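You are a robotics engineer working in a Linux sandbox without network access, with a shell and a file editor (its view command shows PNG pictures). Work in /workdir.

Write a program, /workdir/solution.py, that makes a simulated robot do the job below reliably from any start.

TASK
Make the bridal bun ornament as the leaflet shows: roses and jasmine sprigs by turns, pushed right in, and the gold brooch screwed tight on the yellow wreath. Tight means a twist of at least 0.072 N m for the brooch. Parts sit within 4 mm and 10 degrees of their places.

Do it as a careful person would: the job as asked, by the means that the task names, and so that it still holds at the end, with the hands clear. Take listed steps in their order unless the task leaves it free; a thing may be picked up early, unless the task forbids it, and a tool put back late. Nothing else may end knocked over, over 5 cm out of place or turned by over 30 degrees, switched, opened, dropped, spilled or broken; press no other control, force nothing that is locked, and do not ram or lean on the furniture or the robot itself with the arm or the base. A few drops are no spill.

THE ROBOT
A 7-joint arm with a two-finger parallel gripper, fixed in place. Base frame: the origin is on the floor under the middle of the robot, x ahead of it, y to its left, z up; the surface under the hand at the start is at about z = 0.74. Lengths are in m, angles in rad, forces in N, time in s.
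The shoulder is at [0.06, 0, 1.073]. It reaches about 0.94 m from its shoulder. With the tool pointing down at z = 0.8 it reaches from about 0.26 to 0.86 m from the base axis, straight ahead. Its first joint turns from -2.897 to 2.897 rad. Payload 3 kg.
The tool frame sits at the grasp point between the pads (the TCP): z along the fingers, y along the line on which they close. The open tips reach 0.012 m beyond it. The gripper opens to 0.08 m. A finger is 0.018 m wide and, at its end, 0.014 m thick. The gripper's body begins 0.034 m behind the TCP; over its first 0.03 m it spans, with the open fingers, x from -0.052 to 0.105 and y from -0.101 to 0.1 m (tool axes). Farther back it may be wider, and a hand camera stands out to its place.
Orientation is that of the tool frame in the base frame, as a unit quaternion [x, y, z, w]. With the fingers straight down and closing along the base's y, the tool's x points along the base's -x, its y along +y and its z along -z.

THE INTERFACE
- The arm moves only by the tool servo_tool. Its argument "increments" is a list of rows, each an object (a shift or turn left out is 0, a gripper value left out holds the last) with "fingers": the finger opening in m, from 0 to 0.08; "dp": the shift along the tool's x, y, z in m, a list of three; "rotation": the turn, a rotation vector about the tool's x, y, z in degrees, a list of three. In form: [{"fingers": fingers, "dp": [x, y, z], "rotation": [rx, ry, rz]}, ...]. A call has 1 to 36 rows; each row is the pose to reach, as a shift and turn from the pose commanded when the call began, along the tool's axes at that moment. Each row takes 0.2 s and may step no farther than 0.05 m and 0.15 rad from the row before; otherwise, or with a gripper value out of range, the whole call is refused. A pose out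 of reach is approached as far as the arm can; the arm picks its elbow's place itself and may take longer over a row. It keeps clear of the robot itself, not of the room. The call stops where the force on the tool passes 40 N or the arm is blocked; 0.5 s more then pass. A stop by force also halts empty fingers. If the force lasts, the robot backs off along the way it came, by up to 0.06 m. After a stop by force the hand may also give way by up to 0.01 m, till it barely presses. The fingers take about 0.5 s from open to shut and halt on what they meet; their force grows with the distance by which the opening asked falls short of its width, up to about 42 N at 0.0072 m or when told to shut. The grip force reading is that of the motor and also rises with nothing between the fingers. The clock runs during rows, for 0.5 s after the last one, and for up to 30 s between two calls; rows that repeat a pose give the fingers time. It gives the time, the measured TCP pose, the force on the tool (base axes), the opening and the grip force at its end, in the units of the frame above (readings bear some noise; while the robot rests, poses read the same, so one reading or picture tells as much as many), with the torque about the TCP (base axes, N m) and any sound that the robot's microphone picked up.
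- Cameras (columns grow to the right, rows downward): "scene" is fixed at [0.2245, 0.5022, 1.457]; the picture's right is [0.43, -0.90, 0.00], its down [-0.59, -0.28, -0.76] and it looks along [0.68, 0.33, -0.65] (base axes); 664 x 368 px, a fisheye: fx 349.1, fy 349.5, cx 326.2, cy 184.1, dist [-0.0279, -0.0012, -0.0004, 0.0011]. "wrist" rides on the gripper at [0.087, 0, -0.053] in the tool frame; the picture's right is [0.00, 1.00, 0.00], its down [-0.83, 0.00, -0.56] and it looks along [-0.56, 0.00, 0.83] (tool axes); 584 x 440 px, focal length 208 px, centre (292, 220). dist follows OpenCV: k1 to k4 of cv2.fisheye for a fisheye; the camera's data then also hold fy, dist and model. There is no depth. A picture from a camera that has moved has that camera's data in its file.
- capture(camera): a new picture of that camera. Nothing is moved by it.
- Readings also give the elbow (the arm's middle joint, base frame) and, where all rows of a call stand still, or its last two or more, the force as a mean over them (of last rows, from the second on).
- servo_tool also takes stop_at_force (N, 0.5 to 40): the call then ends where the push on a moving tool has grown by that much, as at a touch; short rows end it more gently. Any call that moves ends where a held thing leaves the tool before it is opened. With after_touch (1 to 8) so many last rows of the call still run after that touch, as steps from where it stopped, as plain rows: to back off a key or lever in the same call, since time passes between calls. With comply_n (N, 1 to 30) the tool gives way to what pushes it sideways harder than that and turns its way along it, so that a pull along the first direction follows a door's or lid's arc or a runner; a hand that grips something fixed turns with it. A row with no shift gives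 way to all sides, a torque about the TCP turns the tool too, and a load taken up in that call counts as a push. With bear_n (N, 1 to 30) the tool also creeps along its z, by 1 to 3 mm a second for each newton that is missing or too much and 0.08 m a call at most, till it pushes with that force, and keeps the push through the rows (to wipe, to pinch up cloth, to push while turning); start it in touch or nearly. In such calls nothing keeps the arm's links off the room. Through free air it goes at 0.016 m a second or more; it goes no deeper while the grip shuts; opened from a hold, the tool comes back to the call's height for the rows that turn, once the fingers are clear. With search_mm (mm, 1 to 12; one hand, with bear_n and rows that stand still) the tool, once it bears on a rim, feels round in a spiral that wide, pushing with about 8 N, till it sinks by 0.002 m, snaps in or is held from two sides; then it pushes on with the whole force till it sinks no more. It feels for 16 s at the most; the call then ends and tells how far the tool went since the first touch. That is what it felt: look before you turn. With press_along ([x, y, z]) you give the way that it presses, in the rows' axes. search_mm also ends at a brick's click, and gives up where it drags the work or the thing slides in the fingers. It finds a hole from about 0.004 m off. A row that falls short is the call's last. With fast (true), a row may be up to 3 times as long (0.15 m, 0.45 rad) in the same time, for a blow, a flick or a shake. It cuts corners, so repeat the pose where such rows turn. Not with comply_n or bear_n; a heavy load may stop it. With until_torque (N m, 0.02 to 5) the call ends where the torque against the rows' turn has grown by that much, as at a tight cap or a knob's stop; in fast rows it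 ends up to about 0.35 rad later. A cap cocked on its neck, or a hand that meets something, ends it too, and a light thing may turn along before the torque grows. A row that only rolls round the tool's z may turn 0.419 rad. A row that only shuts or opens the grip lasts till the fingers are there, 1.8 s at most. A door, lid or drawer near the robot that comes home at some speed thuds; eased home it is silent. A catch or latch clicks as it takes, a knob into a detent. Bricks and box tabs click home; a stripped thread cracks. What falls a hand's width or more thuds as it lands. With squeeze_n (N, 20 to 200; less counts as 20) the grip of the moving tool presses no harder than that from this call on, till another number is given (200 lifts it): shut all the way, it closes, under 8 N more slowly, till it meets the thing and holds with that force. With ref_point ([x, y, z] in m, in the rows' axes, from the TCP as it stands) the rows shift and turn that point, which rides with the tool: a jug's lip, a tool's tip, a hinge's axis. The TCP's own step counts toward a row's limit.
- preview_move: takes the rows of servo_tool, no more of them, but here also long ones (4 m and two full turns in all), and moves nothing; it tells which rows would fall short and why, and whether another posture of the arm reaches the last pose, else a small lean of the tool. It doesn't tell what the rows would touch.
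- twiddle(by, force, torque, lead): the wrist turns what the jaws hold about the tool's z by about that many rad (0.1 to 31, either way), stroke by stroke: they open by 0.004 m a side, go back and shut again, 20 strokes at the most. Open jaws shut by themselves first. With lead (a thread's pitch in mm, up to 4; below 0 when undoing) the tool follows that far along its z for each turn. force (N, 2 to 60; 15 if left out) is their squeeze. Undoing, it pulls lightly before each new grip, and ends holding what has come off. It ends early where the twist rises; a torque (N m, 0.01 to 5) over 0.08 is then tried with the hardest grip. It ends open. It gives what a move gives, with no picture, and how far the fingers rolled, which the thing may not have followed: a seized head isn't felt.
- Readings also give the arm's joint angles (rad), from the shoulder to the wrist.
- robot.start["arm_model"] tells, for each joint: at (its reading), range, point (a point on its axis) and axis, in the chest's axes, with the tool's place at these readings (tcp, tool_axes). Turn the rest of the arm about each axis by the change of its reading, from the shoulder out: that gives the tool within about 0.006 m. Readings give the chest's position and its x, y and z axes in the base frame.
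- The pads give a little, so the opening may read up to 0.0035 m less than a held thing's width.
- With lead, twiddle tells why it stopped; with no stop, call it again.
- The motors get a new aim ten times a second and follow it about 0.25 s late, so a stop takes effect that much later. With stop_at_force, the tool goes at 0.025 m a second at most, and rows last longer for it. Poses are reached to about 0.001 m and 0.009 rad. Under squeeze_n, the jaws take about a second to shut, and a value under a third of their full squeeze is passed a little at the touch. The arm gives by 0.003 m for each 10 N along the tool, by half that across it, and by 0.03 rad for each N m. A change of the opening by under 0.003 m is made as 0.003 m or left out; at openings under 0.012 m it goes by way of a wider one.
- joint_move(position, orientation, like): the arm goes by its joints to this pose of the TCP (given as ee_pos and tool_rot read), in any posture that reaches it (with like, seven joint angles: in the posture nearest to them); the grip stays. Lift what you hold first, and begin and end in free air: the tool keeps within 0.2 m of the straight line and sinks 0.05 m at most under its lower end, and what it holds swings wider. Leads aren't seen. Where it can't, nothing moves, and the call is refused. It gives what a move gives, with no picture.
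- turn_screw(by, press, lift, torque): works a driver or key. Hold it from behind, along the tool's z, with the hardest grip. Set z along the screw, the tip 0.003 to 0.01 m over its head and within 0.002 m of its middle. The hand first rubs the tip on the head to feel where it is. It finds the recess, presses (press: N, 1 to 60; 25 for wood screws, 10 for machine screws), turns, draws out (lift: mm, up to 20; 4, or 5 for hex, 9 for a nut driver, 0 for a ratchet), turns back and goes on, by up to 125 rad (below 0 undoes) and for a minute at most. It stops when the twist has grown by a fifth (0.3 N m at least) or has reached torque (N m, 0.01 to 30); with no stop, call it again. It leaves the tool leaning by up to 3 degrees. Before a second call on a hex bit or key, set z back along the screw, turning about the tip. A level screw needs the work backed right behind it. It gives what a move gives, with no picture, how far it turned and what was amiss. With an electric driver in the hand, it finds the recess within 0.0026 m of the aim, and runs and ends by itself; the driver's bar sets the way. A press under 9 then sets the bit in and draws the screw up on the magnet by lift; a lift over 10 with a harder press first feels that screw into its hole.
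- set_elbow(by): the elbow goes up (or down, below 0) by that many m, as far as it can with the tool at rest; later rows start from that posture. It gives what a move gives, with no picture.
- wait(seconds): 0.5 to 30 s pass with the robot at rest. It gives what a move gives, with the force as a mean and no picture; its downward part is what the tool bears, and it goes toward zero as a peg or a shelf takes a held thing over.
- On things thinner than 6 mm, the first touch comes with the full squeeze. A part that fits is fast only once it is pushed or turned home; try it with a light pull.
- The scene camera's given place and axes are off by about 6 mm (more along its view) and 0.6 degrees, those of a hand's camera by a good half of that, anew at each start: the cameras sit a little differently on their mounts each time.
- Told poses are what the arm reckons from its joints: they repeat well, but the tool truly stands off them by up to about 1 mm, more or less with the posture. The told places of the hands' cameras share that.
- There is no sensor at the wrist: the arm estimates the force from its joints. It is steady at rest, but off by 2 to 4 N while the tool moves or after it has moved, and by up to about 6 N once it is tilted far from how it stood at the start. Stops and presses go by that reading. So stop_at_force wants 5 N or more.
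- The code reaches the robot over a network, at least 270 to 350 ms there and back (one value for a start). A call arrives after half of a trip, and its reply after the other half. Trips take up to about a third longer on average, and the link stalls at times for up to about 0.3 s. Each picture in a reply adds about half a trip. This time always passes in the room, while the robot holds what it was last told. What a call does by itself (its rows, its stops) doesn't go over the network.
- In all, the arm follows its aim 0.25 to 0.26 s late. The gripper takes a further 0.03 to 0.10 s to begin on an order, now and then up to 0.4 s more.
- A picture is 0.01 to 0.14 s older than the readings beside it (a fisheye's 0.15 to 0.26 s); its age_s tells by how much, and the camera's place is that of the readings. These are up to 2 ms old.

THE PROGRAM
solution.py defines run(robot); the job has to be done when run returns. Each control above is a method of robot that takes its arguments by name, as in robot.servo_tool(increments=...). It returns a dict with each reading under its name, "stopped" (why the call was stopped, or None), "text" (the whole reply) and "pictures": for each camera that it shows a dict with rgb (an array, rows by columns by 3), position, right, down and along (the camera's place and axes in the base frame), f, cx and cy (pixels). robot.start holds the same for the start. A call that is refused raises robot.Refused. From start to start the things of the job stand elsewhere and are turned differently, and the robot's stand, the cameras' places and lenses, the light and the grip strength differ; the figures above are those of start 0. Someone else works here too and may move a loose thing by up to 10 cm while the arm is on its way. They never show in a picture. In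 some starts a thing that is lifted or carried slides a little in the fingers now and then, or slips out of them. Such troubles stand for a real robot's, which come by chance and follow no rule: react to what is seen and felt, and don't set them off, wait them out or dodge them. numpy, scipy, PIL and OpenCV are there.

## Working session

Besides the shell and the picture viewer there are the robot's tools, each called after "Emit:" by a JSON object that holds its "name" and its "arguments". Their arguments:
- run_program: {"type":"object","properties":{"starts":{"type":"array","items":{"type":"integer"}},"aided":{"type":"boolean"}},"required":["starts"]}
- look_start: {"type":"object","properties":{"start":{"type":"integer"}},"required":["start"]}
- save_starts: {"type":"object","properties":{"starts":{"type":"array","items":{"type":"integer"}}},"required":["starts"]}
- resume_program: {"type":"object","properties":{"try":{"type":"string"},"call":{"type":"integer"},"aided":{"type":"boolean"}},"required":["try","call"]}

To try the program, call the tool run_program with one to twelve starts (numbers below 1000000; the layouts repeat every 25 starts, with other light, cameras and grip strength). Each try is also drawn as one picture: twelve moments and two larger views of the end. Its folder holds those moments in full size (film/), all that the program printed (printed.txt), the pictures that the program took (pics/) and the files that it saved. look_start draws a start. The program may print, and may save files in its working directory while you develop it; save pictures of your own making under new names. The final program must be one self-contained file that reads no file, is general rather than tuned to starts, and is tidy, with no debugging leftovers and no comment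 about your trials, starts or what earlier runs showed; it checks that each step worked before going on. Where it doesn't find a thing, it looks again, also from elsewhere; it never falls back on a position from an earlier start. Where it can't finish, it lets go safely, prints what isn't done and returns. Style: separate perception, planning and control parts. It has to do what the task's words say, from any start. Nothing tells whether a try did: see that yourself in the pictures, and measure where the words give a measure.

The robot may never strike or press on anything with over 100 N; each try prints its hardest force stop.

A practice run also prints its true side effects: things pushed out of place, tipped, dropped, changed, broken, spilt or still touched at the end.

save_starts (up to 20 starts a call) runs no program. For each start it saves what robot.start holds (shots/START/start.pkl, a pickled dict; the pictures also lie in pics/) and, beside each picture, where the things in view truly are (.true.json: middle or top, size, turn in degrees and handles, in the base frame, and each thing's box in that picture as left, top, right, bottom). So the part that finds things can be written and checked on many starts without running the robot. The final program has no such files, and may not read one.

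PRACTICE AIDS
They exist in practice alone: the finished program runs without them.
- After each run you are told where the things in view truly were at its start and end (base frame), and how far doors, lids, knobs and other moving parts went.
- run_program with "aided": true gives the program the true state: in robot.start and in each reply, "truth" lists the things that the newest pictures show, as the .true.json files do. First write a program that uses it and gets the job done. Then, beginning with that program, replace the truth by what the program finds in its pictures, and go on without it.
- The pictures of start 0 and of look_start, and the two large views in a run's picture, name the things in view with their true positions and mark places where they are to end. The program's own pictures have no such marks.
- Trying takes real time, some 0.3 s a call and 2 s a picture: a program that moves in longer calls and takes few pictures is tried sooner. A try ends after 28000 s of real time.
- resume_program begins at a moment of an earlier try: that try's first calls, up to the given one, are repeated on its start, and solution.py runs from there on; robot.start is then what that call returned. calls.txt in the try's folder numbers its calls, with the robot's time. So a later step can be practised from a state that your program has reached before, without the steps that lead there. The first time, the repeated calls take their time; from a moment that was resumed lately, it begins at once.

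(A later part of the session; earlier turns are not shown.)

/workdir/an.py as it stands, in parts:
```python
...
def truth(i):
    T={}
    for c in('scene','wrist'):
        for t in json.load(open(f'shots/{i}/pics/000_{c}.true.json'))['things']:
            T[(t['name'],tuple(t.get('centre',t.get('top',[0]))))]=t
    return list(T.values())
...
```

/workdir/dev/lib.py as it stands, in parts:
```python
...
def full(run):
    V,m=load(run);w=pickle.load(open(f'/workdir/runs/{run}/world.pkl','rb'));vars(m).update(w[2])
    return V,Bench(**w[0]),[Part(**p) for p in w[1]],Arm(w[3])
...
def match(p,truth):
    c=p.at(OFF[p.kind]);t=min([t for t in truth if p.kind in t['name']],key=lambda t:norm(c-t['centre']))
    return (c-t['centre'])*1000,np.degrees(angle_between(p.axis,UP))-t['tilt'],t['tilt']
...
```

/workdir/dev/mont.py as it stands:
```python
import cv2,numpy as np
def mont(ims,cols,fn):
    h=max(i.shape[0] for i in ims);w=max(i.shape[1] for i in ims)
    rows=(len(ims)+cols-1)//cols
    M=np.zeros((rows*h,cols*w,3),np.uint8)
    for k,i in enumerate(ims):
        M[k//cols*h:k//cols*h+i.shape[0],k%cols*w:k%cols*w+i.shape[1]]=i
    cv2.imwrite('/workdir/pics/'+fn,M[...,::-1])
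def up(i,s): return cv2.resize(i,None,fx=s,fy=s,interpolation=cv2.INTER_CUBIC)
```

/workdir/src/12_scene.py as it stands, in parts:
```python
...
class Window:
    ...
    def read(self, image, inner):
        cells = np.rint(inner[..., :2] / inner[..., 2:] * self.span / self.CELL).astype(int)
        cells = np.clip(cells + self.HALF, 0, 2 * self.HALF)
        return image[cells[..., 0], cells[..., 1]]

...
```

View /workdir/pics/m1.png

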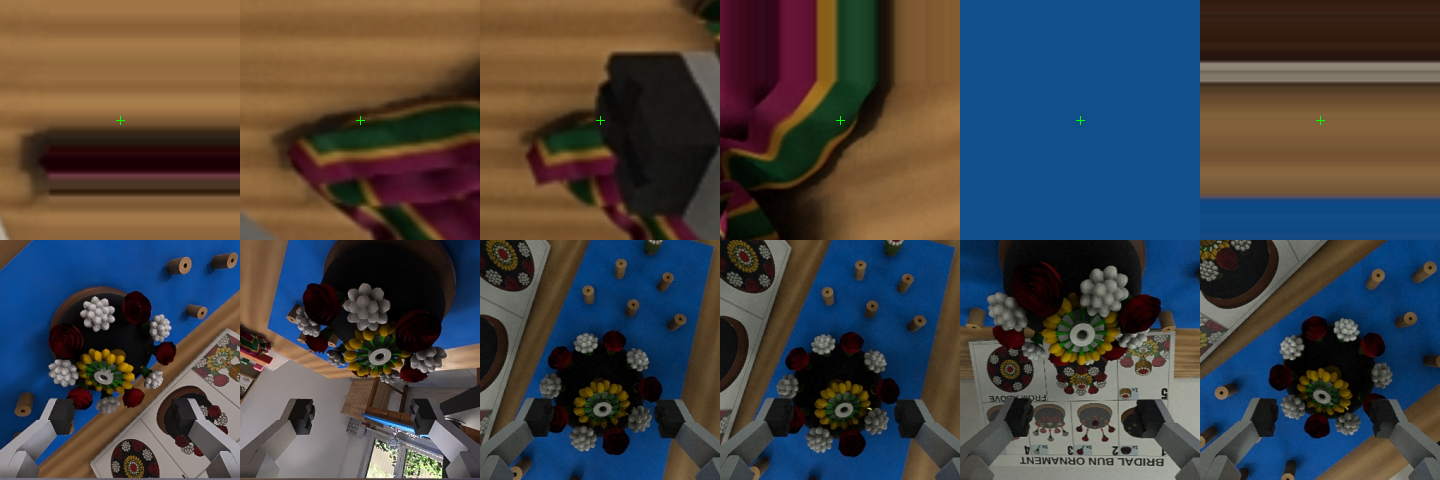

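```bash
cd /workdir && python - <<'E'
import re
for l in open('runs/056_start114/dbg.txt'):
    m=re.search(r'w([\d.]+)/([\d.]+) F(\[.*?\])',l)
    if m:
        f=eval(m.group(3));t=float(l.split()[0])
        if t>560 and (sum(x*x for x in f)>8**2 or (float(m.group(1))>1 and float(m.group(2))>4)): print(l[:100].rstrip())
    elif re.match(r'\d+s',l) and int(l.split('s')[0])>560 and ('SEATS' not in l): print(l.replace('TRUE err ','')[:120].rstrip())
E
```

```text
577s v60 TAKE rose [-101,12,10] tilt 180 a-150d9 c8.5 lean 30 [-0.8,-0.1,-0.2] dtilt -0 (180)
592s v61 LAY_DOWN [275,-75,15] tilt 110 c2.6 lean 40 back 45
620s v63 TAKE rose [262,-74,13] tilt 72 a45d6 c0.8 lean 27 [-0.9,-0.3,-0.5] dtilt 0 (72)
643s v66 FIT 6 tilt 25 c0.2 lean 26 back 42
660s v68 FINISH [-42,-21,73] tilt 25 c0.3 lean 25 back 31
706s v72 NUDGE [-208,155,-3] tilt 180 c10.3 lean 32 back 45
726s v74 SETBACK the rose is not where it was
736s v76 TAKE rose [-169,132,1] tilt 101 a-120d4 c5.2 lean 19 [-0.7,-0.5,-0.6] dtilt 0 (101)
750s v77 LAY_DOWN [250,-75,15] tilt 100 c1.3 lean 20 back 45
772s v79 TAKE rose [242,-72,13] tilt 73 a40d6 c1.5 lean 33 [-0.5,0.5,-0.8] dtilt 1 (72)
791s v82 FIT 0 tilt 25 c1.2 lean 38 back 42
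808s v84 FINISH [53,10,73] tilt 25 c0.3 lean 25 back 30
837s v88 TAKE jasmine [-275,-73,14] tilt 71 a20d6 c1.3 lean 51 [-0.8,-0.4,-0.1] dtilt -1 (72)
867s v92 FIT 5 tilt 25 c0.5 lean 32 back 42
871s v93 SETBACK the jasmine is not in the fingers
898s v99 SURVEY missing 0
925s v101 TAKE jasmine [249,75,13] tilt 73 a35d6 c1.6 lean 38 [-1.1,-0.3,-1.1] dtilt 1 (72)
946s v104 FIT 3 tilt 25 c0.9 lean 38 back 42
960s v106 FINISH [-16,60,73] tilt 25 c1.4 lean 15 back 35
989s v110 TAKE jasmine [-275,-73,13] tilt 72 a35d6 c1.5 lean 37 [-1.3,0.4,-0.8] dtilt 0 (72)
1002s v112 SETBACK the jasmine is not in the fingers
1015s v114 TAKE jasmine [-275,-73,13] tilt 73 a70d4 c3.4 lean 3 [-1.1,0.0,-0.7] dtilt 1 (72)
1026s v115 LAY_DOWN [-250,-75,15] tilt 75 c0.7 lean 5 back 45
1041s v117 SETBACK the jasmine is not where it was
1054s v119 TAKE jasmine [-291,-60,11] tilt 91 a45d9 c3.3 lean 46 [-0.6,-0.7,-0.2] dtilt 0 (91)
1075s v122 FIT 9 tilt 25 c1.4 lean 42 back 42
1090s v124 FINISH [43,-21,73] tilt 25 c1.1 lean 25 back 36
1114s v128 TAKE jasmine [-228,90,14] tilt 88 a-110d4 c4.1 lean 22 [0.4,0.6,0.8] dtilt -2 (90)
1135s v129 LAY_DOWN [-250,-75,15] tilt 100 c1.1 lean 10 back 45
1159s v131 TAKE jasmine [-246,-68,14] tilt 72 a20d6 c1.5 lean 52 [-1.1,-0.5,-0.1] dtilt -0 (72)
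1180s v134 FIT 5 tilt 25 c0.4 lean 29 back 42
1193s v136 FINISH [-52,10,73] tilt 25 c0.2 lean 25 back 36
1222s v140 TAKE jasmine [207,-143,-3] tilt 180 a-172d8 c8.9 lean 8 [-1.0,-0.1,-0.7] dtilt -0 (180)
1236s v141 LAY_DOWN [275,75,15] tilt 138 c4.8 lean 34 back 45
1264s v143 TAKE jasmine [275,75,11] tilt 138 a130d6 c4.7 lean 8 [-0.6,-0.5,-0.7] dtilt 0 (138)
1285s v144 LAY_DOWN [275,-75,15] tilt 100 c1.3 lean 30 back 45
1304s v146 TAKE jasmine [284,-74,14] tilt 71 a20d6 c1.5 lean 51 [-0.8,-0.1,0.2] dtilt 0 (71)
1325s v149 FIT 1 tilt 25 c0.6 lean 32 back 42
1339s v151 FINISH [43,41,73] tilt 25 c0.2 lean 25 back 36
1369s v155 TAKE jasmine [195,13,13] tilt 90 a90k-51d4 c6.7 lean 4 [-1.3,-0.3,0.2] dtilt -0 (90)
1381s v156 LAY_DOWN [275,-75,15] tilt 90 c0.4 lean 0 back 45
1399s v158 TAKE jasmine [273,-75,13] tilt 90 a90d4 c3.5 lean 0 [-0.9,0.2,-0.0] dtilt 0 (90)
1414s v159 LAY_DOWN [250,-75,15] tilt 90 c0.4 lean 0 back 45
1431s v161 TAKE jasmine [249,-75,13] tilt 91 a40d6 c2.1 lean 51 [-0.4,0.0,0.0] dtilt 1 (90)
1459s v164 FIT 7 tilt 25 c1.0 lean 42 back 42
1473s v166 FINISH [-16,-40,73] tilt 25 c0.9 lean 25 back 35
1497s v170 TAKE wreath [-275,0,21] tilt 0 a-20d4 c0.7 lean 20 [-0.6,0.2,-1.0] dtilt 0 (0)
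1517s v173 FIT wreath tilt 0 c0.9 lean 20 back 36
1522s v173 SETBACK DROP wreath
1565s v183 SURVEY missing 0
1580s v185 TAKE wreath [19,8,93] tilt 0 a-30d4 c1.0 lean 30 [-0.9,-0.6,-0.1] dtilt -4 (4)
1598s v188 FIT wreath tilt 0 c0.5 lean 30 back 36
1630s v196 TAKE brooch [271,0,27] tilt 0 a-0d2 c0.1 lean 0 [-0.9,-0.4,0.3] dtilt 0 (0)
  1636.9 shut_on w30.7/17.0 F[1,1,1]
  1639.0 take w30.7/16.8 F[1,0,-2] err [-0.3,-0.3,0.5] 0.1
  1642.1 sight_bun w30.7/16.8 F[2,0,0] err [-0.0,-0.2,0.5] 0.4
  1644.6 sight_bun w30.7/16.8 F[1,-1,-1] err [0.1,-0.4,-0.0] 0.1
  1647.1 fit w30.7/16.3 F[1,1,0] err [0.0,0.1,-0.2] 0.3
1647s v199 FIT brooch tilt 0 c0.2 lean 0 back 31
  1648.7 bring_home w30.7/16.6 F[2,-2,-1] err [-0.5,0.1,-0.5] 0.0
1652s v199 SETBACK DROP brooch
1675s v205 SURVEY missing 0
1675s v205 SETBACK there is no free way
1675s v205 SETBACK there is no free way
1675s v205 SETBACK there is no free way
1675s v205 SETBACK there is no free way
1675s v205 SETBACK there is no free way
1675s v205 SETBACK there is no free way
1675s v205 SETBACK there is no free way
1675s v205 SETBACK there is no free way
1675s v205 SETBACK there is no free way
1675s v205 SETBACK there is no free way
1675s v205 SETBACK there is no free way
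1675s v205 SETBACK there is no free way
1675s v205 SETBACK there is no free way
1675s v205 SETBACK there is no free way
1675s v205 SETBACK there is no free way
1675s v205 SETBACK there is no free way
1675s v205 SETBACK there is no free way
1711s v206 END real 2003 cpu 293 taken 11 tight False
```

```bash
cd /workdir && cat > dev/w16.py <<'E'
exec(open('/workdir/dev/lib.py').read())
run='056_start114';V,B,loose,arm=full(run)
print(V[5].truth[1])
E
python dev/w16.py; python - <<'E'
import re
for l in open('/workdir/runs/056_start114/dbg.txt'):
    m=re.search(r'w([\d.]+)/([\d.]+) F(\[.*?\])',l)
    if m:
        f=eval(m.group(3));t=float(l.split()[0])
        if t<560 and (sum(x*x for x in f)>8**2 or (float(m.group(1))>1 and float(m.group(2))>4)) or 836<t<873 or 988<t<1003 or 1517<t<1523 or 1580<t<1615 or re.search('thud|crack|snap|click|sound',l): print(l[:130].rstrip())
    elif re.match(r'\d+s',l) and int(l.split('s')[0])<560 and ('SEATS' not in l): print(l.replace('TRUE err ','')[:80].rstrip())
E
```

```text
{'name': 'jasmine sprig', 'centre': [0.409, 0.497, 0.765], 'size': [0.027, 0.027, 0.052], 'yaw': -40.0, 'tilt': 90, 'foot_top_z': [0.749, 0.781]}
60s v11 TAKE jasmine [-121,43,13] tilt 90 a85k13d8 c6.8 lean 7 [-1.3,-0.3,-0.3]
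  66.4 shut_on w22.1/32.5 F[0,1,1]
75s v12 LAY_DOWN [-275,-75,15] tilt 75 c0.7 lean 10 back 45
95s v14 TAKE jasmine [111,-24,14] tilt 88 a-80d6 c4.8 lean 10 [-1.3,-0.3,0.6] dt
110s v15 LAY_DOWN [250,75,15] tilt 75 c0.5 lean 5 back 45
131s v17 TAKE rose [88,-80,13] tilt 91 a70d6 c3.2 lean 21 [-0.2,0.2,0.1] dtilt 1
154s v20 FIT 8 tilt 25 c1.1 lean 59 back 42
173s v22 FINISH [17,-40,73] tilt 25 c0.4 lean 25 back 33
198s v26 TAKE rose [-193,-59,13] tilt 90 a90d4 c5.3 lean 0 [-0.4,0.2,-0.1] dtilt
211s v27 LAY_DOWN [250,-75,15] tilt 90 c0.4 lean 0 back 45
231s v29 TAKE rose [250,-75,12] tilt 91 a60d6 c1.1 lean 31 [-0.7,0.2,-0.4] dtilt
250s v32 FIT 2 tilt 25 c0.8 lean 37 back 42
270s v34 FINISH [16,60,73] tilt 25 c0.2 lean 25 back 30
  273.7 push_to w0.0/33.2 F[0,0,12] err [0.3,-0.8,0.7] 0.2
294s v38 TAKE rose [104,-160,-1] tilt 139 a-140d4 c5.2 lean 1 [-0.7,0.0,-0.5] dt
307s v39 LAY_DOWN [275,-75,15] tilt 100 c2.0 lean 40 back 45
332s v41 TAKE rose [268,-77,13] tilt 72 a45d6 c0.8 lean 27 [-1.2,-0.0,-0.6] dtil
353s v44 FIT 4 tilt 25 c0.3 lean 20 back 42
371s v46 FINISH [-42,41,73] tilt 25 c0.4 lean 25 back 30
397s v50 TAKE rose [-57,78,10] tilt 180 a170d9 c10.6 lean 10 [-0.6,-0.2,0.1] dti
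405s v51 SETBACK there is no free way
408s v51 LAY_DOWN [-57,78,10] tilt 180 c20.0 lean 10 back 45
454s v53 NUDGE [-82,60,9] tilt 180 c4.7 lean 10 back 45
484s v55 TAKE rose [-81,61,10] tilt 180 a150d9 c10.0 lean 30 [-0.4,-0.5,-0.2] dt
492s v56 SETBACK there is no free way
495s v56 LAY_DOWN [-81,61,10] tilt 180 c20.0 lean 30 back 45
545s v58 NUDGE [-103,11,9] tilt 180 c4.7 lean 13 back 45
  836.9 take w37.6/0.1 F[3,3,0] err [-0.0,0.2,0.2] 0.3
  842.2 take w37.6/0.0 F[3,3,2] err [0.3,-0.2,-0.1] 0.2
  844.2 shut_on w24.1/0.1 F[3,2,0]
  845.5 feels_hold w24.1/0.0 F[3,2,0]
  846.9 feels_hold w24.1/0.0 F[3,2,0]
  848.3 feels_hold w24.1/0.0 F[3,2,0]
  849.5 shut_on w37.0/0.1 F[3,2,0]
  850.7 shut_on w21.1/1.4 F[4,2,1]
  852.8 take w24.1/0.0 F[4,3,0] err [-0.3,-1.1,-0.9] 0.2
  854.1 feels_hold w24.1/0.1 F[3,3,0]
  855.5 feels_hold w24.1/0.0 F[3,3,0]
  856.9 feels_hold w24.1/0.0 F[3,3,0]
  861.1 sight_bun w24.1/0.1 F[0,0,0] err [-1.3,0.1,-0.5] 0.7
  863.7 sight_bun w24.1/0.1 F[0,0,-1] err [0.4,0.1,0.7] 0.1
  867.2 fit w24.1/0.0 F[-1,0,1] err [-0.5,0.5,-0.8] 0.5
  868.6 feels_hold w24.1/0.1 F[-1,0,1]
  870.0 feels_hold w24.1/0.1 F[-1,0,1]
  871.4 feels_hold w24.1/0.2 F[-1,0,1]
  989.2 take w37.3/0.1 F[2,3,-2] err [0.2,-0.2,0.5] 0.2
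  994.5 take w37.3/0.0 F[3,2,1] err [0.1,0.1,-0.2] 0.1
  995.9 shut_on w21.1/1.9 F[3,2,1]
  998.0 take w24.1/0.0 F[3,2,-1] err [0.9,-0.2,-0.4] 0.1
  999.3 feels_hold w24.1/0.1 F[3,2,-1]
  1000.8 feels_hold w24.1/0.1 F[3,2,-1]
  1002.1 feels_hold w24.1/0.1 F[3,2,-1]
  1517.4 fit w46.5/2.1 F[0,0,0] err [-0.7,0.3,-0.1] 0.2
  1518.8 bring_home w46.5/2.4 F[-2,-1,0] err [0.7,0.1,0.4] 0.0
  1520.2 bring_home w77.5/0.1 F[-2,-1,0]
  1521.8 bring_home w77.5/0.0 F[0,-1,-2] err [-0.3,-0.1,-0.1] 0.0
  1580.2 take w69.6/0.1 F[0,0,0] err [0.8,0.7,0.0] 0.3
  1585.2 take w69.6/0.1 F[0,-1,1] err [-0.7,-0.2,-0.5] 0.3
  1586.5 shut_on w46.2/2.8 F[0,-1,1]
  1587.4 take w46.2/2.0 F[-2,-2,0] err [18.1,-0.6,-32.8] 0.2 stopped in row 1: the held thing left the tool; the commanded pose is
  1589.2 take w46.2/2.5 F[0,-2,-1] err [0.5,-0.4,-0.4] 0.2
  1592.0 sight_bun w46.2/2.6 F[1,0,-1] err [0.4,0.5,0.5] 0.2
  1594.5 sight_bun w46.2/2.3 F[1,0,0] err [-0.2,-0.0,-0.1] 0.2
  1597.8 fit w46.2/2.5 F[0,-1,0] err [-0.3,-1.0,-0.4] 0.2
  1600.6 bring_home w46.2/2.5 F[0,-1,0] err [0.3,0.0,0.9] 0.2
  1602.8 bring_home w45.9/1.9 F[0,-3,2] err [-0.4,0.6,-0.4] 0.5
  1604.6 let_go w60.1/0.1 F[1,0,1]
  1606.5 let_go w60.1/0.0 F[0,-2,-2] err [-0.1,0.5,0.2] 0.2
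  1609.1 sight_bun w79.9/0.1 F[0,-1,-1] err [-0.4,-0.3,-0.3] 0.4
  1611.5 sight_bun w79.9/0.1 F[1,0,0] err [0.8,0.2,0.8] 0.4
```

```bash
cd /workdir && grep -A14 '^60s v11 TAKE' runs/056_start114/dbg.txt | cut -c1-120; cat > dev/w17.py <<'E'
import re,glob,collections,numpy as np
C=collections.defaultdict(list);n=0
for f in sorted(glob.glob('/workdir/runs/0[345]*/dbg.txt')):
    take=None
    for l in open(f):
        if ' TAKE ' in l: take=l.split('TRUE')[0];kind=l.split()[3];mx=0;n+=kind in('rose','jasmine');rep=0
        m=re.search(r'(\w+) w([\d.]+)/([\d.]+) F',l)
        if m and take and kind in('rose','jasmine'):
            if m.group(1) in('let_go','ready_fingers','inspect','tour'): take=None;continue
            w,g=float(m.group(2)),float(m.group(3))
            if m.group(1)=='shut_on' and w<30: C[f.split('/')[3],kind].append((w,g))
            if g>5 and w>5 and not rep: print(f.split('/')[3],take,l[:40].strip());rep=1
print(n)
for (r,k),v in C.items():
    if k=='jasmine' and r>'050': print(r,' '.join(f'{w}/{g}' for w,g in v[:9]))
E
python dev/w17.py
```

```text
60s v11 TAKE jasmine [-121,43,13] tilt 90 a85k13d8 c6.8 lean 7 TRUE err [-1.3,-0.3,-0.3] dtilt 0 (90)
  view 11 take
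 glimpse 11 hover ok 0.98 0.86 d[0.5,0.2,-0.8] a85k13d53>a88k13d52 TRUE err [-1.4,-0.0,0.2] dtilt 0 (90)
  65.1 take w37.3/0.0 F[0,1,2] err [-0.2,0.8,-0.0] 0.3    
  66.4 shut_on w22.1/32.5 F[0,1,1]     
  67.3 take w22.8/0.9 F[0,-1,0] err [2.4,4.4,-37.7] 0.4 stopped in row 1: the held thing left the tool; the commanded po
  69.2 take w22.8/0.3 F[0,-1,-1] err [0.1,0.2,-0.7] 0.3    
  70.5 feels_hold w22.8/0.5 F[0,-1,0]     
  71.9 feels_hold w22.8/1.1 F[0,-1,-1]     
  74.7 lay_down w22.8/1.0 F[0,0,2] err [0.1,0.2,0.1] 0.6    
75s v12 LAY_DOWN [-275,-75,15] tilt 75 c0.7 lean 10 back 45
  78.7 lay_down w22.8/1.6 F[0,0,0] err [-0.1,0.0,0.1] 0.7    
  80.0 let_go w38.9/0.0 F[0,0,0]     
  82.1 let_go w38.9/0.3 F[1,1,-1] err [0.2,0.1,-0.0] 0.0    
  88.7 inspect w79.5/0.2 F[0,0,2] err [0.6,-0.3,-0.3] 0.4    
034_start27 113s v15 TAKE rose [-126,54,13] tilt 90 a93k-59d6 c8.0 lean 4  119.6 take w21.6/5.8 F[-2,-1,1]
034_start27 858s v102 TAKE jasmine [275,-84,13] tilt 91 a40d6 c3.0 lean 51  864.8 take w20.5/10.8 F[0,-1,2]
034_start28 417s v57 TAKE rose [-162,137,0] tilt 92 a67k43d11 c12.1 lean 33  423.6 take w18.9/5.1 F[2,1,-1]  stoppe
034_start28 939s v122 TAKE jasmine [250,-75,11] tilt 90 a45d9 c3.3 lean 45  945.0 take w18.9/5.6 F[1,-3,0]  stoppe
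034_start36 66s v12 TAKE rose [-34,-133,2] tilt 71 a60d9 c3.6 lean 14  72.5 take w20.4/5.8 F[4,1,0]
034_start36 218s v29 TAKE rose [-30,129,1] tilt 92 a112k42d13 c15.2 lean 15  225.0 take w21.8/6.1 F[2,1,0]
034_start36 298s v40 TAKE rose [-208,-83,13] tilt 90 a60d6 c0.9 lean 30  305.3 take w20.4/8.8 F[2,0,1]
034_start36 508s v67 TAKE rose [-45,-141,0] tilt 90 a87k-20d5 c6.4 lean 3  514.3 take w21.3/6.0 F[2,0,2]
034_start36 744s v97 TAKE jasmine [-274,-74,13] tilt 72 a20d6 c1.2 lean 52  750.9 take w20.4/7.8 F[0,3,0]
034_start45 506s v71 TAKE jasmine [-264,-87,12] tilt 73 a50d6 c1.9 lean 23  512.0 take w20.0/14.5 F[-1,-1,0]
036_start28 409s v10 TAKE rose [59,115,13] tilt 54 a45d4 c0.2 lean 9 
 459.4 rows w22.4/28.0 F[0,2,0]
037_start28 64s v2 TAKE jasmine [135,0,44] tilt 0 a-0d4 c0.0 lean 0 
 99.6 rows w19.2/17.3 F[0,1,1]
037_start28 148s v4 TAKE jasmine [135,-97,14] tilt 58 a55d4 c0.0 lean 3 
 209.6 rows w16.0/12.6 F[-1,2,0]  stopp
040_start27 536s v75 TAKE jasmine [-160,13,13] tilt 89 a-90d4 c4.0 lean 1  543.6 feels_hold w22.0/26.3 F[0,-1,4]
042_start32 576s v68 TAKE jasmine [135,0,44] tilt 0 a-0d4 c0.2 lean 0  582.8 shut_on w23.6/7.7 F[-3,0,0]
042_start45 308s v44 TAKE rose [205,169,0] tilt 92 a93k-66d8 c9.3 lean 19  314.9 shut_on w19.6/15.7 F[0,-1,1]  st
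042_start45 561s v65 TAKE rose [-111,178,0] tilt 139 a-177k28d13 c15.0 lean 29  567.2 shut_on w22.3/20.8 F[0,-1,0]
047_start51 62s v12 TAKE jasmine [136,-23,14] tilt 88 a-89k63d7 c7.4 lean 2  68.1 shut_on w24.6/5.1 F[0,0,0]
047_start55 425s v59 TAKE rose [-111,179,1] tilt 72 a92k25d8 c7.1 lean 22  431.1 shut_on w23.1/6.8 F[1,0,0]
047_start66 416s v56 TAKE rose [111,156,1] tilt 91 a-82k64d7 c7.9 lean 15  421.7 shut_on w24.4/5.5 F[-1,0,3]
051_start67 448s v57 TAKE rose [-107,-79,10] tilt 180 a140d9 c6.7 lean 40  454.7 shut_on w23.0/6.9 F[2,1,1]
051_start67 717s v92 TAKE jasmine [87,-100,13] tilt 90 a90d4 c3.4 lean 0  723.3 shut_on w22.5/13.3 F[-1,0,0]
051_start67 812s v104 TAKE jasmine [162,-82,13] tilt 91 a90d4 c4.1 lean 1  818.2 shut_on w22.9/6.9 F[0,0,0]
051_start67 999s v126 TAKE jasmine [-224,61,13] tilt 89 a68k65d6 c8.1 lean 19  1005.9 shut_on w23.4/7.8 F[-1,0,0]
051_start68 789s v107 TAKE jasmine [-275,-75,12] tilt 91 a35d6 c2.5 lean 56  795.6 shut_on w17.6/9.5 F[2,2,0]  stop
051_start72 948s v115 TAKE jasmine [-197,66,14] tilt 88 a-67k55d6 c7.6 lean 20  955.0 shut_on w18.1/15.8 F[0,1,-1]  st
051_start73 77s v12 TAKE rose [-117,103,11] tilt 75 a42k51d8 c8.1 lean 24  83.4 shut_on w17.7/13.0 F[0,2,1]  stop
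051_start73 107s v16 TAKE rose [-114,103,13] tilt 73 a46k49d7 c8.3 lean 12  113.8 shut_on w18.2/16.6 F[1,3,4]  sto
051_start83 959s v111 TAKE jasmine [-130,157,1] tilt 90 a-62k40d7 c8.4 lean 26  967.1 take w18.0/10.4 F[-1,0,0] err [-
054_start63 440s v65 TAKE rose [-165,76,13] tilt 89 a-93k-58d4 c6.7 lean 4  446.4 shut_on w23.5/6.3 F[0,0,0]
054_start84 290s v41 TAKE rose [-358,15,0] tilt 139 a-130d6 c4.4 lean 9  295.6 shut_on w23.2/7.3 F[-2,0,1]
054_start84 957s v123 TAKE jasmine [252,-75,13] tilt 91 a40d6 c2.0 lean 51  981.5 bring_home w16.8/11.5 F[1,-3,2]
054_start86 324s v38 TAKE rose [249,-78,13] tilt 72 a40d6 c0.8 lean 32  331.1 shut_on w17.2/14.9 F[-1,0,-1]  s
054_start86 612s v79 TAKE jasmine [135,-1,44] tilt 0 a-10d4 c0.3 lean 10  618.6 shut_on w22.5/6.4 F[-1,0,2]
056_start112 330s v45 TAKE rose [-304,46,14] tilt 58 a-50d6 c4.3 lean 9  337.3 take w18.2/11.9 F[-1,-1,1] err [
056_start114 60s v11 TAKE jasmine [-121,43,13] tilt 90 a85k13d8 c6.8 lean 7  66.4 shut_on w22.1/32.5 F[0,1,1]
056_start115 1838s v250 TAKE rose [78,143,2] tilt 71 a-56k-40d6 c6.9 lean 9  1845.1 shut_on w17.8/15.8 F[-1,2,-1]
056_start116 57s v11 TAKE jasmine [131,22,14] tilt 88 a-74k-64d6 c7.7 lean 8  64.1 shut_on w19.0/14.6 F[2,3,1]  stop
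056_start116 141s v17 TAKE jasmine [128,19,16] tilt 67 a-50k53d6 c7.2 lean 7  148.0 shut_on w18.7/14.6 F[-1,2,1]  st
056_start116 369s v44 TAKE rose [-249,74,12] tilt 91 a60d6 c1.2 lean 31  377.7 shut_on w24.0/9.1 F[1,2,1]
056_start116 559s v69 TAKE rose [111,156,0] tilt 91 a-77k69d8 c8.3 lean 14  566.3 shut_on w19.2/14.3 F[0,1,0]  sto
056_start116 701s v89 TAKE rose [125,23,13] tilt 71 a68k-15d6 c6.4 lean 2  707.7 shut_on w22.8/8.7 F[0,2,1]
056_start116 1454s v192 TAKE jasmine [186,-99,14] tilt 58 a40d9 c4.5 lean 21  1460.3 shut_on w17.8/10.9 F[-1,2,0]  s
056_start116 1613s v213 TAKE jasmine [-196,157,2] tilt 99 a-77k12d5 c5.1 lean 23  1619.7 shut_on w18.0/12.8 F[0,1,2]  st
056_start117 60s v12 TAKE jasmine [107,-68,13] tilt 90 a90k-39d4 c7.6 lean 0  67.2 shut_on w18.4/12.0 F[-2,-1,1]  st
056_start117 99s v16 TAKE jasmine [110,-67,13] tilt 89 a87k-52d4 c9.6 lean 1  106.2 shut_on w18.9/14.3 F[-1,-2,1]  s
056_start117 1014s v129 TAKE jasmine [-246,-75,13] tilt 72 a35d6 c1.9 lean 37  1020.2 shut_on w17.8/11.1 F[-1,0,2]  s
889
051_start57 23.7/1.4 23.5/1.5 23.5/2.0 23.9/1.5 24.4/1.9 23.5/1.6 24.1/2.1 23.7/1.6 23.9/2.6
051_start67 23.9/3.3 23.6/1.3 24.7/2.9 23.8/2.6 22.5/13.3 23.9/2.2 22.9/6.9 24.1/2.7 23.8/1.0
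051_start68 23.6/2.2 23.8/1.8 23.3/2.0 23.4/2.2 23.2/1.3 17.6/9.5 23.8/2.5 23.0/3.2 23.9/2.3
051_start69 20.5/3.4 22.5/1.2 23.2/1.4 21.5/2.7 21.5/2.8 23.5/2.3 23.0/1.3 23.2/2.7 23.5/2.3
051_start70 22.9/1.4 23.0/1.4 21.9/2.5 21.8/2.3 23.1/2.2 23.5/3.6 23.6/3.0 23.6/2.9 20.8/2.8
051_start71 22.9/1.3 23.6/2.9 22.9/1.9 22.9/2.6 22.9/1.9 22.6/2.1 22.9/4.2 22.9/2.3 22.9/1.2
051_start72 23.4/4.4 23.2/0.1 23.1/0.9 23.1/1.7 23.2/1.1 22.2/1.9 22.2/2.2 21.9/2.0 21.9/1.6
051_start73 22.2/1.9 22.0/1.6 23.2/1.7 23.4/2.2 23.4/2.3 23.2/1.7 23.2/1.4 22.0/1.7 22.2/2.2
051_start74 22.9/1.3 22.7/1.8 22.5/2.2 23.6/2.5 23.0/2.2 22.9/2.2 23.0/2.0 22.7/1.8 22.9/2.7
051_start83 24.3/2.1 24.5/2.5 24.0/1.1 23.6/2.2 23.6/1.6 23.8/2.3 24.1/1.9 23.6/1.9 24.5/3.4
051_start84 22.8/2.0 23.6/1.9 23.2/2.2 22.4/0.1 22.8/1.3 23.2/2.1 23.2/1.7 23.2/2.6 24.4/2.8
051_start86 23.1/2.3 23.4/1.0 22.7/1.0 22.7/1.3 23.7/2.1 23.7/2.5 23.0/0.6 23.4/2.6
054_start62 22.2/1.6 22.2/1.4 22.8/2.1 22.5/1.2 23.7/3.2 22.2/1.8 22.2/1.8 23.4/2.3 23.4/2.1
054_start63 23.5/2.6 23.5/1.6 22.8/2.2 22.8/2.3 22.4/1.5 22.4/1.4 22.8/2.4 22.4/1.2 22.8/2.0
054_start69 23.2/1.0 22.5/2.5 23.2/1.2 22.0/2.0 22.0/2.1 21.7/2.6 22.0/3.5 23.5/2.5 21.7/1.7
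054_start84 20.8/3.4 23.2/0.8 22.8/3.7 23.2/4.1 23.6/2.3 23.6/2.2 23.2/2.5 22.4/2.1 23.2/0.6
054_start86 23.1/2.3 22.5/6.4 23.8/2.7 22.9/1.5 22.7/1.2 23.7/2.3 22.7/1.5 22.7/1.3 23.4/2.3
056_start109 23.0/1.9 23.8/3.2 23.8/2.3 23.4/2.1 23.8/2.5 23.8/1.0 24.1/2.8 23.8/3.1 23.8/1.5
056_start112 23.9/2.4 23.9/2.8 23.9/2.0 23.4/1.8 23.4/2.1 23.1/1.5 23.4/1.5 23.4/1.3 23.4/2.4
056_start113 21.5/3.8 23.7/1.3 21.5/2.5 21.5/2.4 22.6/0.4 22.9/1.3 22.2/1.7 22.2/1.9 23.3/1.5
056_start114 22.1/32.5 23.1/1.2 24.1/0.1 21.1/1.4 21.8/2.2 21.8/1.8 21.1/1.9 21.5/2.9 23.1/1.4
056_start115 23.8/2.0 22.1/2.1 22.1/1.5 22.4/2.2 22.4/2.4 23.4/1.7 22.4/2.0 22.4/2.4 21.5/4.1
056_start116 19.0/14.6 23.3/0.3 20.6/18.9 18.7/14.6 23.5/1.9 23.3/1.7 23.3/2.2 17.8/10.9 23.3/0.3
056_start117 18.4/12.0 23.5/1.2 18.9/14.3 23.2/1.8 23.2/1.6 23.2/2.8 21.9/2.6 21.9/2.5 22.1/2.0
```

```bash
cd /workdir && ls && wc -l src/*.py && cat dev/q.sh && cat dev/rt.py | head -120
```

```text
an.py
dev
old
pics
runs
shots
sol_v1.py
sol_v2.py
solution.py
src
start0
    18 src/00_head.py
    64 src/03_const.py
    92 src/05_geom.py
    26 src/06_hand.py
   285 src/10_view.py
   689 src/12_scene.py
   150 src/20_arm.py
   201 src/22_route.py
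   352 src/24_grasp.py
   182 src/30_rig.py
   500 src/40_job.py
  2559 total
#!/bin/bash
# only the noteworthy lines of each run
for d in /workdir/runs/$1*; do echo "== $(basename $d) takes $(grep -c ' TAKE ' $d/dbg.txt)"; grep -v '^  ' $d/dbg.txt | sed 's/TRUE err //;s/ tilt / t/;s/dtilt/dt/;s/glimpse //;s/ back [0-9]*//' | grep -v 'hover ok\|^ bun 2 (\|held ok' | grep -B${2:-1} 'SETBACK\|NUDGE\|GONE\|SURVEY\|NONE\|None\|False\|TWISTS\|END' | grep -v '^--' | cut -c1-150; done
# runtime dev helpers: loads src, logs views and calls
exec(open('/workdir/dev/lib.py').read())
import traceback
LOG=[];DBG=open('dbg.txt','w');T0=time.time();ST={}
def dbg(*a): print(*a,file=DBG,flush=True)
def mm(v,d=1): return str(np.round(np.array(v)*1000,d).tolist() if d else np.round(np.array(v)*1000).astype(int).tolist()).replace(' ','')
def caller(skip=('follow','slide','travel','go_to','look','_v','set_fingers','_note','call','<listcomp>','feel_to','_feel','close_ups')):
    f=sys._getframe(1)
    while f.f_code.co_name in skip: f=f.f_back
    return f.f_code.co_name
def truth_err(p,truth,R=np.eye(3)):
    if not truth or not any(p.kind in t['name'] for t in truth): return ''
    e,dt,tt=match(p,truth);return f'TRUE err {mm(e@R/1000)} dtilt {dt:.0f} ({tt})'
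def _v(self):
    reply=self.robot.capture(camera='wrist')
    v=View(reply['pictures']['wrist'],self.camera,self.pose,self.opening)
    J=ST.get('job');B=J and J.scout.bench
    o={'pictures':{'wrist':reply['pictures']['wrist']},'truth':reply.get('truth'),'last':{k:x for k,x in self.reply.items() if k not in('truth','pictures')},'held':self.held and (self.held.kind,self.held.centre,self.held.axis),
       'bun':B and B.bun,'board':B and B.board,'taken':J and dict(J.scout.taken),'loose':J and [(p.kind,p.centre,p.axis) for p in J.scout.loose]}
    v.n=len(LOG);v.truth=reply.get('truth');LOG.append((caller(),o))
    dbg('  view',v.n,caller())
    return v
Rig.view=_v
_n=Rig.note
def _note(self,r):
    _n(self,r);self.reply=r
    extra=[l for l in r.get('text','').split('\n') if l.split(':')[0] not in r and l.strip()] if hasattr(self,'began') else ''
    self.began=1;aim=getattr(self,'aim',None);e=''
    if aim is not None: d=np.linalg.inv(self.pose)@aim;e=f'err {mm(d[:3,3])} {np.degrees(norm(rotvec_of(d[:3,:3]))):.1f}'
    dbg(f"  {r['clock']:.1f} {caller()} w{self.opening*1000:.1f}/{self.squeeze} F{mm(np.array(r['force'])/1000,0)} {e}",(r.get('stopped') or '')[:90],r.get('sound',''),r.get('fingers rolled',''),extra or '')
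Rig.note=_note
_fo=Rig.follow
def follow(self,poses,*a,**k):
    self.aim=poses[-1]
    try: return _fo(self,poses,*a,**k)
    finally: self.aim=None
Rig.follow=follow
def gname(g):
    h=getattr(g,'held',g)
    return 'a%.0f'%np.degrees(np.arctan2(-h.axis[0],-h.axis[2]))+('k%.0f'%np.degrees(np.arcsin(-h.axis[1])) if abs(h.axis[1])>.02 else '')+'d%.0f'%(h.centre[2]*1000)
def clock(): return f"{ST['job'].rig.reply['clock']:.0f}s v{len(LOG)}"
_go=Job.go_to
def go_to(self,options,*a):
    p=_go(self,options,*a);B=self.scout.bench;tilt=round(np.degrees(angle_between(p.part.axis,UP)));lean=round(np.degrees(angle_between(p.pose[:3,2],-UP)))
    if isinstance(p,Pick): dbg(clock(),'TAKE',p.part.kind,mm(local(B.board,p.part.centre),0),'tilt',tilt,gname(p.grip),f'c{p.cost:.1f} lean {lean}',truth_err(p.part,LOG[-1][1]['truth']))
    else: dbg(clock(),caller(('go_to',)).upper(),p.seat if p.seat is not None else mm(local(B.board,p.part.centre),0),'tilt',tilt,f'c{p.cost:.1f} lean {lean} back {norm(p.back)*1000:.0f}')
    return p
Job.go_to=go_to
_gl=glimpse;_fp=fit_pin
def fit_pin(*a,**k):
    r=_fp(*a,**k);ST.setdefault('fit',[]).append(r);return r
_sb=slide_between
def slide_between(a,b,h,*o):
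    r=_sb(a,b,h,*o);dbg(' slide',b.n,r if r is None else mm(r),truth_err(h.moved(b.tool),b.truth,b.tool[:3,:3]));return r
def glimpse(view,bench,part,others):
    r=_gl(view,bench,part,others);s='';q=r
    if part.kind in PIN_KINDS: f=ST['fit'][-1];q=f[0];s='%.2f %.2f'%f[1:3]
    T=np.linalg.inv(view.tool)
    if q: s+=f' d{mm((q.centre-part.centre)@view.tool[:3,:3])} {gname(part.moved(T))}>{gname(q.moved(T))}'
    dbg(' glimpse',view.n,'held' if isinstance(view,PinchedView) else 'hover','ok' if r else 'NONE',s,truth_err(part,view.truth,view.tool[:3,:3]))
    return r
_pb=Scout.place_bun
def place_bun(self,views,guess):
    r=_pb(self,views,guess);d=np.linalg.inv(guess)@self.bench.bun
    dbg(' bun',len(views),r and (mm(d[:3,3]),round(float(np.degrees(np.arctan2(d[1,0],d[0,0]))),1)),bun_err(self.bench.bun,views),ST.pop('fb',''));return r
def bun_err(b,views):
    t=[t for v in views for t in v.truth or [] if 'pad' in t['name']]
    return f"E{mm(b[:2,3]-t[-1]['centre'][:2])}{(np.degrees(np.arctan2(b[1,0],b[0,0]))-t[-1]['yaw']+90)%180-90:.1f}" if t and b is not None else 'none'
_fb=fit_blooms
def fit_blooms(views,*a):
    r=_fb(views,*a);ST['fb']='blooms '+bun_err(r,views);return r
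Scout.place_bun=place_bun
_cs=Scout.check_seats
def check_seats(self,*a):
    was=set(self.taken);r=_cs(self,*a)
    dbg(clock(),'SEATS',' '.join(f'{k}:{v*1000:.1f}'+('~%.1f'%(norm(self.aside[k])*1000) if norm(self.aside.get(k,0*UP))>.002 else '') for k,v in self.taken.items()),'GONE %s'%(was-set(self.taken)) if was-set(self.taken) else '')
    return r
Scout.check_seats=check_seats
_tw=Rig.twist
def twist(self):
    r=_tw(self);ST.setdefault('tw',[]).append('%.2f'%r);return r
Rig.twist=twist
_st=Job.screw_tight
def screw_tight(self):
    _st(self);dbg(clock(),'TWISTS',*ST.pop('tw',[]))
Job.screw_tight=screw_tight
_sv=Scout.survey
def survey(self):
    _sv(self);dbg(clock(),'SURVEY missing',self.missing())
Scout.survey=survey
def _si(self,*a): dbg(clock(),'SETBACK',*a)
Setback.__init__=_si
def save(scout):
    for k in range(0,len(LOG),40): pickle.dump(LOG[k:k+40],open(f'log{k//40:02d}.pkl','wb'))
    if scout.bench: pickle.dump(({k:v for k,v in vars(scout.bench).items() if k!='fixtures'},[dict(kind=p.kind,centre=p.centre,axis=p.axis) for p in scout.loose],vars(scout.rig.camera),{k:v for k,v in scout.rig.robot.start.items() if k!='pictures'}),open('world.pkl','wb'))
_ji=Job.__init__
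def _init(self,robot): _ji(self,robot);ST['job']=self
Job.__init__=_init
_run=run;MAX_SETBACKS=14;MAX_STEPS=75
def run(robot):
    try: _run(robot)
    finally:
        j=ST['job'];save(j.scout);dbg(clock(),'END real',round(time.time()-T0),'cpu',round(time.process_time()),'taken',len(j.scout.taken),'tight',j.tight)
def resumed(robot,run,view):
    w=pickle.load(open(f'/workdir/runs/{run}/world.pkl','rb'));o=getlog(run)[view][1]
    for k,v in w[3].items(): robot.start.setdefault(k,v)
    j=Job(robot);s=j.scout;s.bench=Bench(**{**w[0],'bun':o['bun'],'board':o['board']});s.loose=[Part(*p) for p in o['loose']];s.taken=dict.fromkeys(o['taken'],0.) if isinstance(o['taken'],set) else o['taken'];s.calibrated=True;vars(j.rig.camera).update(w[2])
    return j
def go_on(robot,run,view):
    j=resumed(robot,run,view)
    try: j.work();j.leave()
    finally: save(j.scout);dbg(clock(),'END real',round(time.time()-T0),'cpu',round(time.process_time()),'taken',len(j.scout.taken),'tight',j.tight)
```

```bash
cd /workdir && cat src/30_rig.py
```

```text
# =============================================================================
# Control
# =============================================================================

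MAX_ROWS = 34
TOUCH, HOLDING_FORCE = 6.0, 0.5
MAX_STEPS, MAX_SETBACKS = 130, 35

# A part counts as right home under this height. Till then it is pressed, each time with more force
# (N) and aiming farther beyond its home (m).
RIGHT_HOME, PRESSES = 0.0018, ((11.0, 0.001), (14.0, 0.002), (19.0, 0.002), (26.0, 0.003))

# The brooch runs freely for this angle (rad) at a pitch of 1 mm. From there on it is turned under a press (N)
# that holds the bun still, till so many twists in a row come up to this torque (N m) within a short angle.
FREE_RUN, BEARING, FIRM_TWISTS, TIGHT, SHORT_TWIST = 35.0, 9.0, 4, 0.22, 0.3


class Setback(Exception):
    """A step did not work out; the job looks again and tries anew."""


class Rig:
    """The robot's moves and readings, and how it holds what it holds."""

    def __init__(self, robot):
        self.robot, self.arm, self.camera = robot, Arm(robot.start), Camera()
        self.grip = None
        self.note(robot.start)

    @property
    def held(self):
        return self.grip and self.grip.held

    def note(self, reply):
        self.pose = frame(Rotation.from_quat(reply["tool_rot"]).as_matrix(), reply["ee_pos"])
        self.joints, self.force = np.array(reply["joint angles"]), np.array(reply["force"])
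        self.opening, self.squeeze = float(reply["grip_width"]), float(reply["grip_force"])
        self.stopped = reply.get("stopped") or ""

    def call(self, control, **arguments):
        try:
            self.note(getattr(self.robot, control)(**arguments))
        except self.robot.Refused as refusal:
            raise Setback(f"{control} was refused: {refusal}") from refusal

    def view(self):
        return View(self.robot.capture(camera="wrist")["pictures"]["wrist"], self.camera, self.pose, self.opening)

    def apart(self, poses):
        """How far the tool is from each pose, a turn of 0.1 rad counting as 0.01 m."""
        steps = np.linalg.inv(self.pose) @ poses
        return np.maximum(norm(steps[..., :3, 3]), 0.1 * norm(rotvec_of(steps[..., :3, :3])))

    def follow(self, poses, fingers=None, **options):
        """Runs the poses as rows; tells whether it got through without a stop. A light grip
        can read as lost when it isn't, so that stop is looked into before it counts."""
        for _ in range(len(poses) + 4):
            steps = np.linalg.inv(self.pose) @ poses[:MAX_ROWS]
            steps = np.concatenate([line(np.eye(4), steps[0], 0.048), steps[1:]])
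            rows = [{"dp": step[:3, 3].tolist(),
                     "rotation": np.degrees(rotvec_of(step[:3, :3])).tolist(),
                     **({} if fingers is None else {"fingers": float(fingers)})} for step in steps]
            self.call("servo_tool", increments=rows, **options)
            if "left the tool" in self.stopped:
                self.check_hold()
                poses = poses[min(self.apart(poses[:MAX_ROWS]).argmin() + 1, len(poses) - 1):]
            elif self.stopped or self.apart(poses[:MAX_ROWS][-1]) > 0.015:
                return False
            elif len(poses) <= MAX_ROWS:
                return True
            else:
                poses = poses[MAX_ROWS:]
        return False

    def slide(self, pose, step=0.008, **options):
        """Goes straight to a pose, by `step` a row."""
        return self.follow(line(self.pose, pose, step), **options)

    def feel_to(self, pose, step=0.0025):
        """Goes slowly to a pose and tells how far short of it the hand met something. The force
        reading wanders, so a stop counts only if it comes again at the same place."""
        short = np.inf
        while not self.slide(pose, step, stop_at_force=TOUCH):
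            back = self.pose[:3, 3] - pose[:3, 3]
            short, before = norm(back), short
            if short < 0.002 or short > before - 0.002:
                return short
            self.slide(shifted(self.pose, 0.003 * unit(back)))
        return 0.0

    def push_to(self, pose, force):
        """Pushes on to a pose, unless that takes more than the given force; as the arm gives, it
        has to aim anew a few times."""
        way, idle = unit(pose[:3, 3] - self.pose[:3, 3]), self.force
        for _ in range(3):
            spare = force - max((idle - self.force) @ way, 0.0)
            if (spare < 0 or not self.slide(pose, 0.002, stop_at_force=max(spare, TOUCH))
                    or (pose - self.pose)[:3, 3] @ way < 0.001):
                return

    def set_fingers(self, opening):
        self.call("servo_tool", increments=[{"fingers": float(opening)}])

    def ready_fingers(self, opening, obstacles):
        """Sets the empty fingers without brushing anything."""
        pose = finger_room(obstacles, self.pose, (self.opening, opening))
        if self.apart(pose) > 0.001:
            self.slide(pose)
        self.set_fingers(opening)

    def feels_hold(self):
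        """Whether the fingers press on something; on a soft part they go slack for moments."""
        for _ in range(3):
            if self.squeeze > HOLDING_FORCE:
                break
            self.call("wait", seconds=0.5)
        return self.squeeze > HOLDING_FORCE

    def shut_on(self, grip):
        """Shuts the fingers on a part, a second time if they stay slack."""
        for _ in range(2):
            self.set_fingers(grip.pinch)
            if self.stopped:
                self.call("wait", seconds=1.0)
            if self.feels_hold():
                return
            self.set_fingers(grip.opening)
        raise Setback(f"the fingers miss the {grip.held.kind}")

    def check_hold(self):
        """Makes sure, by the grip's force or else by sight, that the part is still held."""
        if self.grip and not (self.feels_hold() or shows_colour(self.pinched(self.view()), self.held.moved(self.pose))):
            kind, self.grip = self.held.kind, None
            raise Setback(f"the {kind} is not in the fingers")

    def roll_left(self):
        return self.arm.high[6] - 0.3 - self.joints[6]

    def twist(self):
        """A pressing twist about the tool's axis, slow at first. Tells after what angle it came
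        up hard; infinite if it did not."""
        before, angles = self.joints[6], np.cumsum([0.0] * 3 + [0.04] * 7 + [0.07] * 26)
        rows = [{"rotation": [0.0, 0.0, float(angle)]} for angle in np.degrees(angles[angles < self.roll_left()])]
        self.call("servo_tool", increments=rows, bear_n=BEARING, until_torque=TIGHT)
        return self.joints[6] - before if "torque" in self.stopped else np.inf

    def ease_off(self, opening):
        """Ends a press, then opens the fingers."""
        self.call("servo_tool", increments=[{}] * 5, bear_n=1.0)
        self.set_fingers(opening)

    def wind_back(self, spot):
        """Rolls the upright tool back over a spot till it has room for a whole twist."""
        back = max(3.0 - self.roll_left(), 0.0)
        angles = np.linspace(0.0, back, 2 + int(back / 0.13))
        self.follow(frame(turn(np.outer(angles, UP)) @ self.pose[:3, :3], spot))

    def pinched(self, view):
        return PinchedView(view, min(self.opening / self.grip.width, 1.0))

    def raise_elbow(self):
        """Brings the elbow back up if it has drifted to the side."""
        best, _ = self.arm.postures(self.pose[None])
        heights = self.arm.chain(np.array([best[0], self.joints]))[1][:, 3, 2]
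        if heights[0] - heights[1] > 0.015:
            self.call("set_elbow", by=float(heights[0] - heights[1]))

    def travel(self, goals, obstacles, opening=None):
        """Goes through free air to the first of the goals that there is a way to, and tells
        which that is. A goal is a series of poses: the arm stops at the first one, in a
        posture from which it can go on to the others."""
        self.raise_elbow()
        widest = self.opening if opening is None else max(opening, self.opening)
        for index, goal in enumerate(goals[:10]):
            route = plan_route(self.arm, self.joints, self.pose, goal[0], obstacles, widest, self.held)
            if route is not None and track(self.arm, route[1], goal, obstacles) is not None:
                if not self.follow(route[0], opening):
                    raise Setback("the arm was held up on its way")
                return index
        raise Setback("there is no free way")
```

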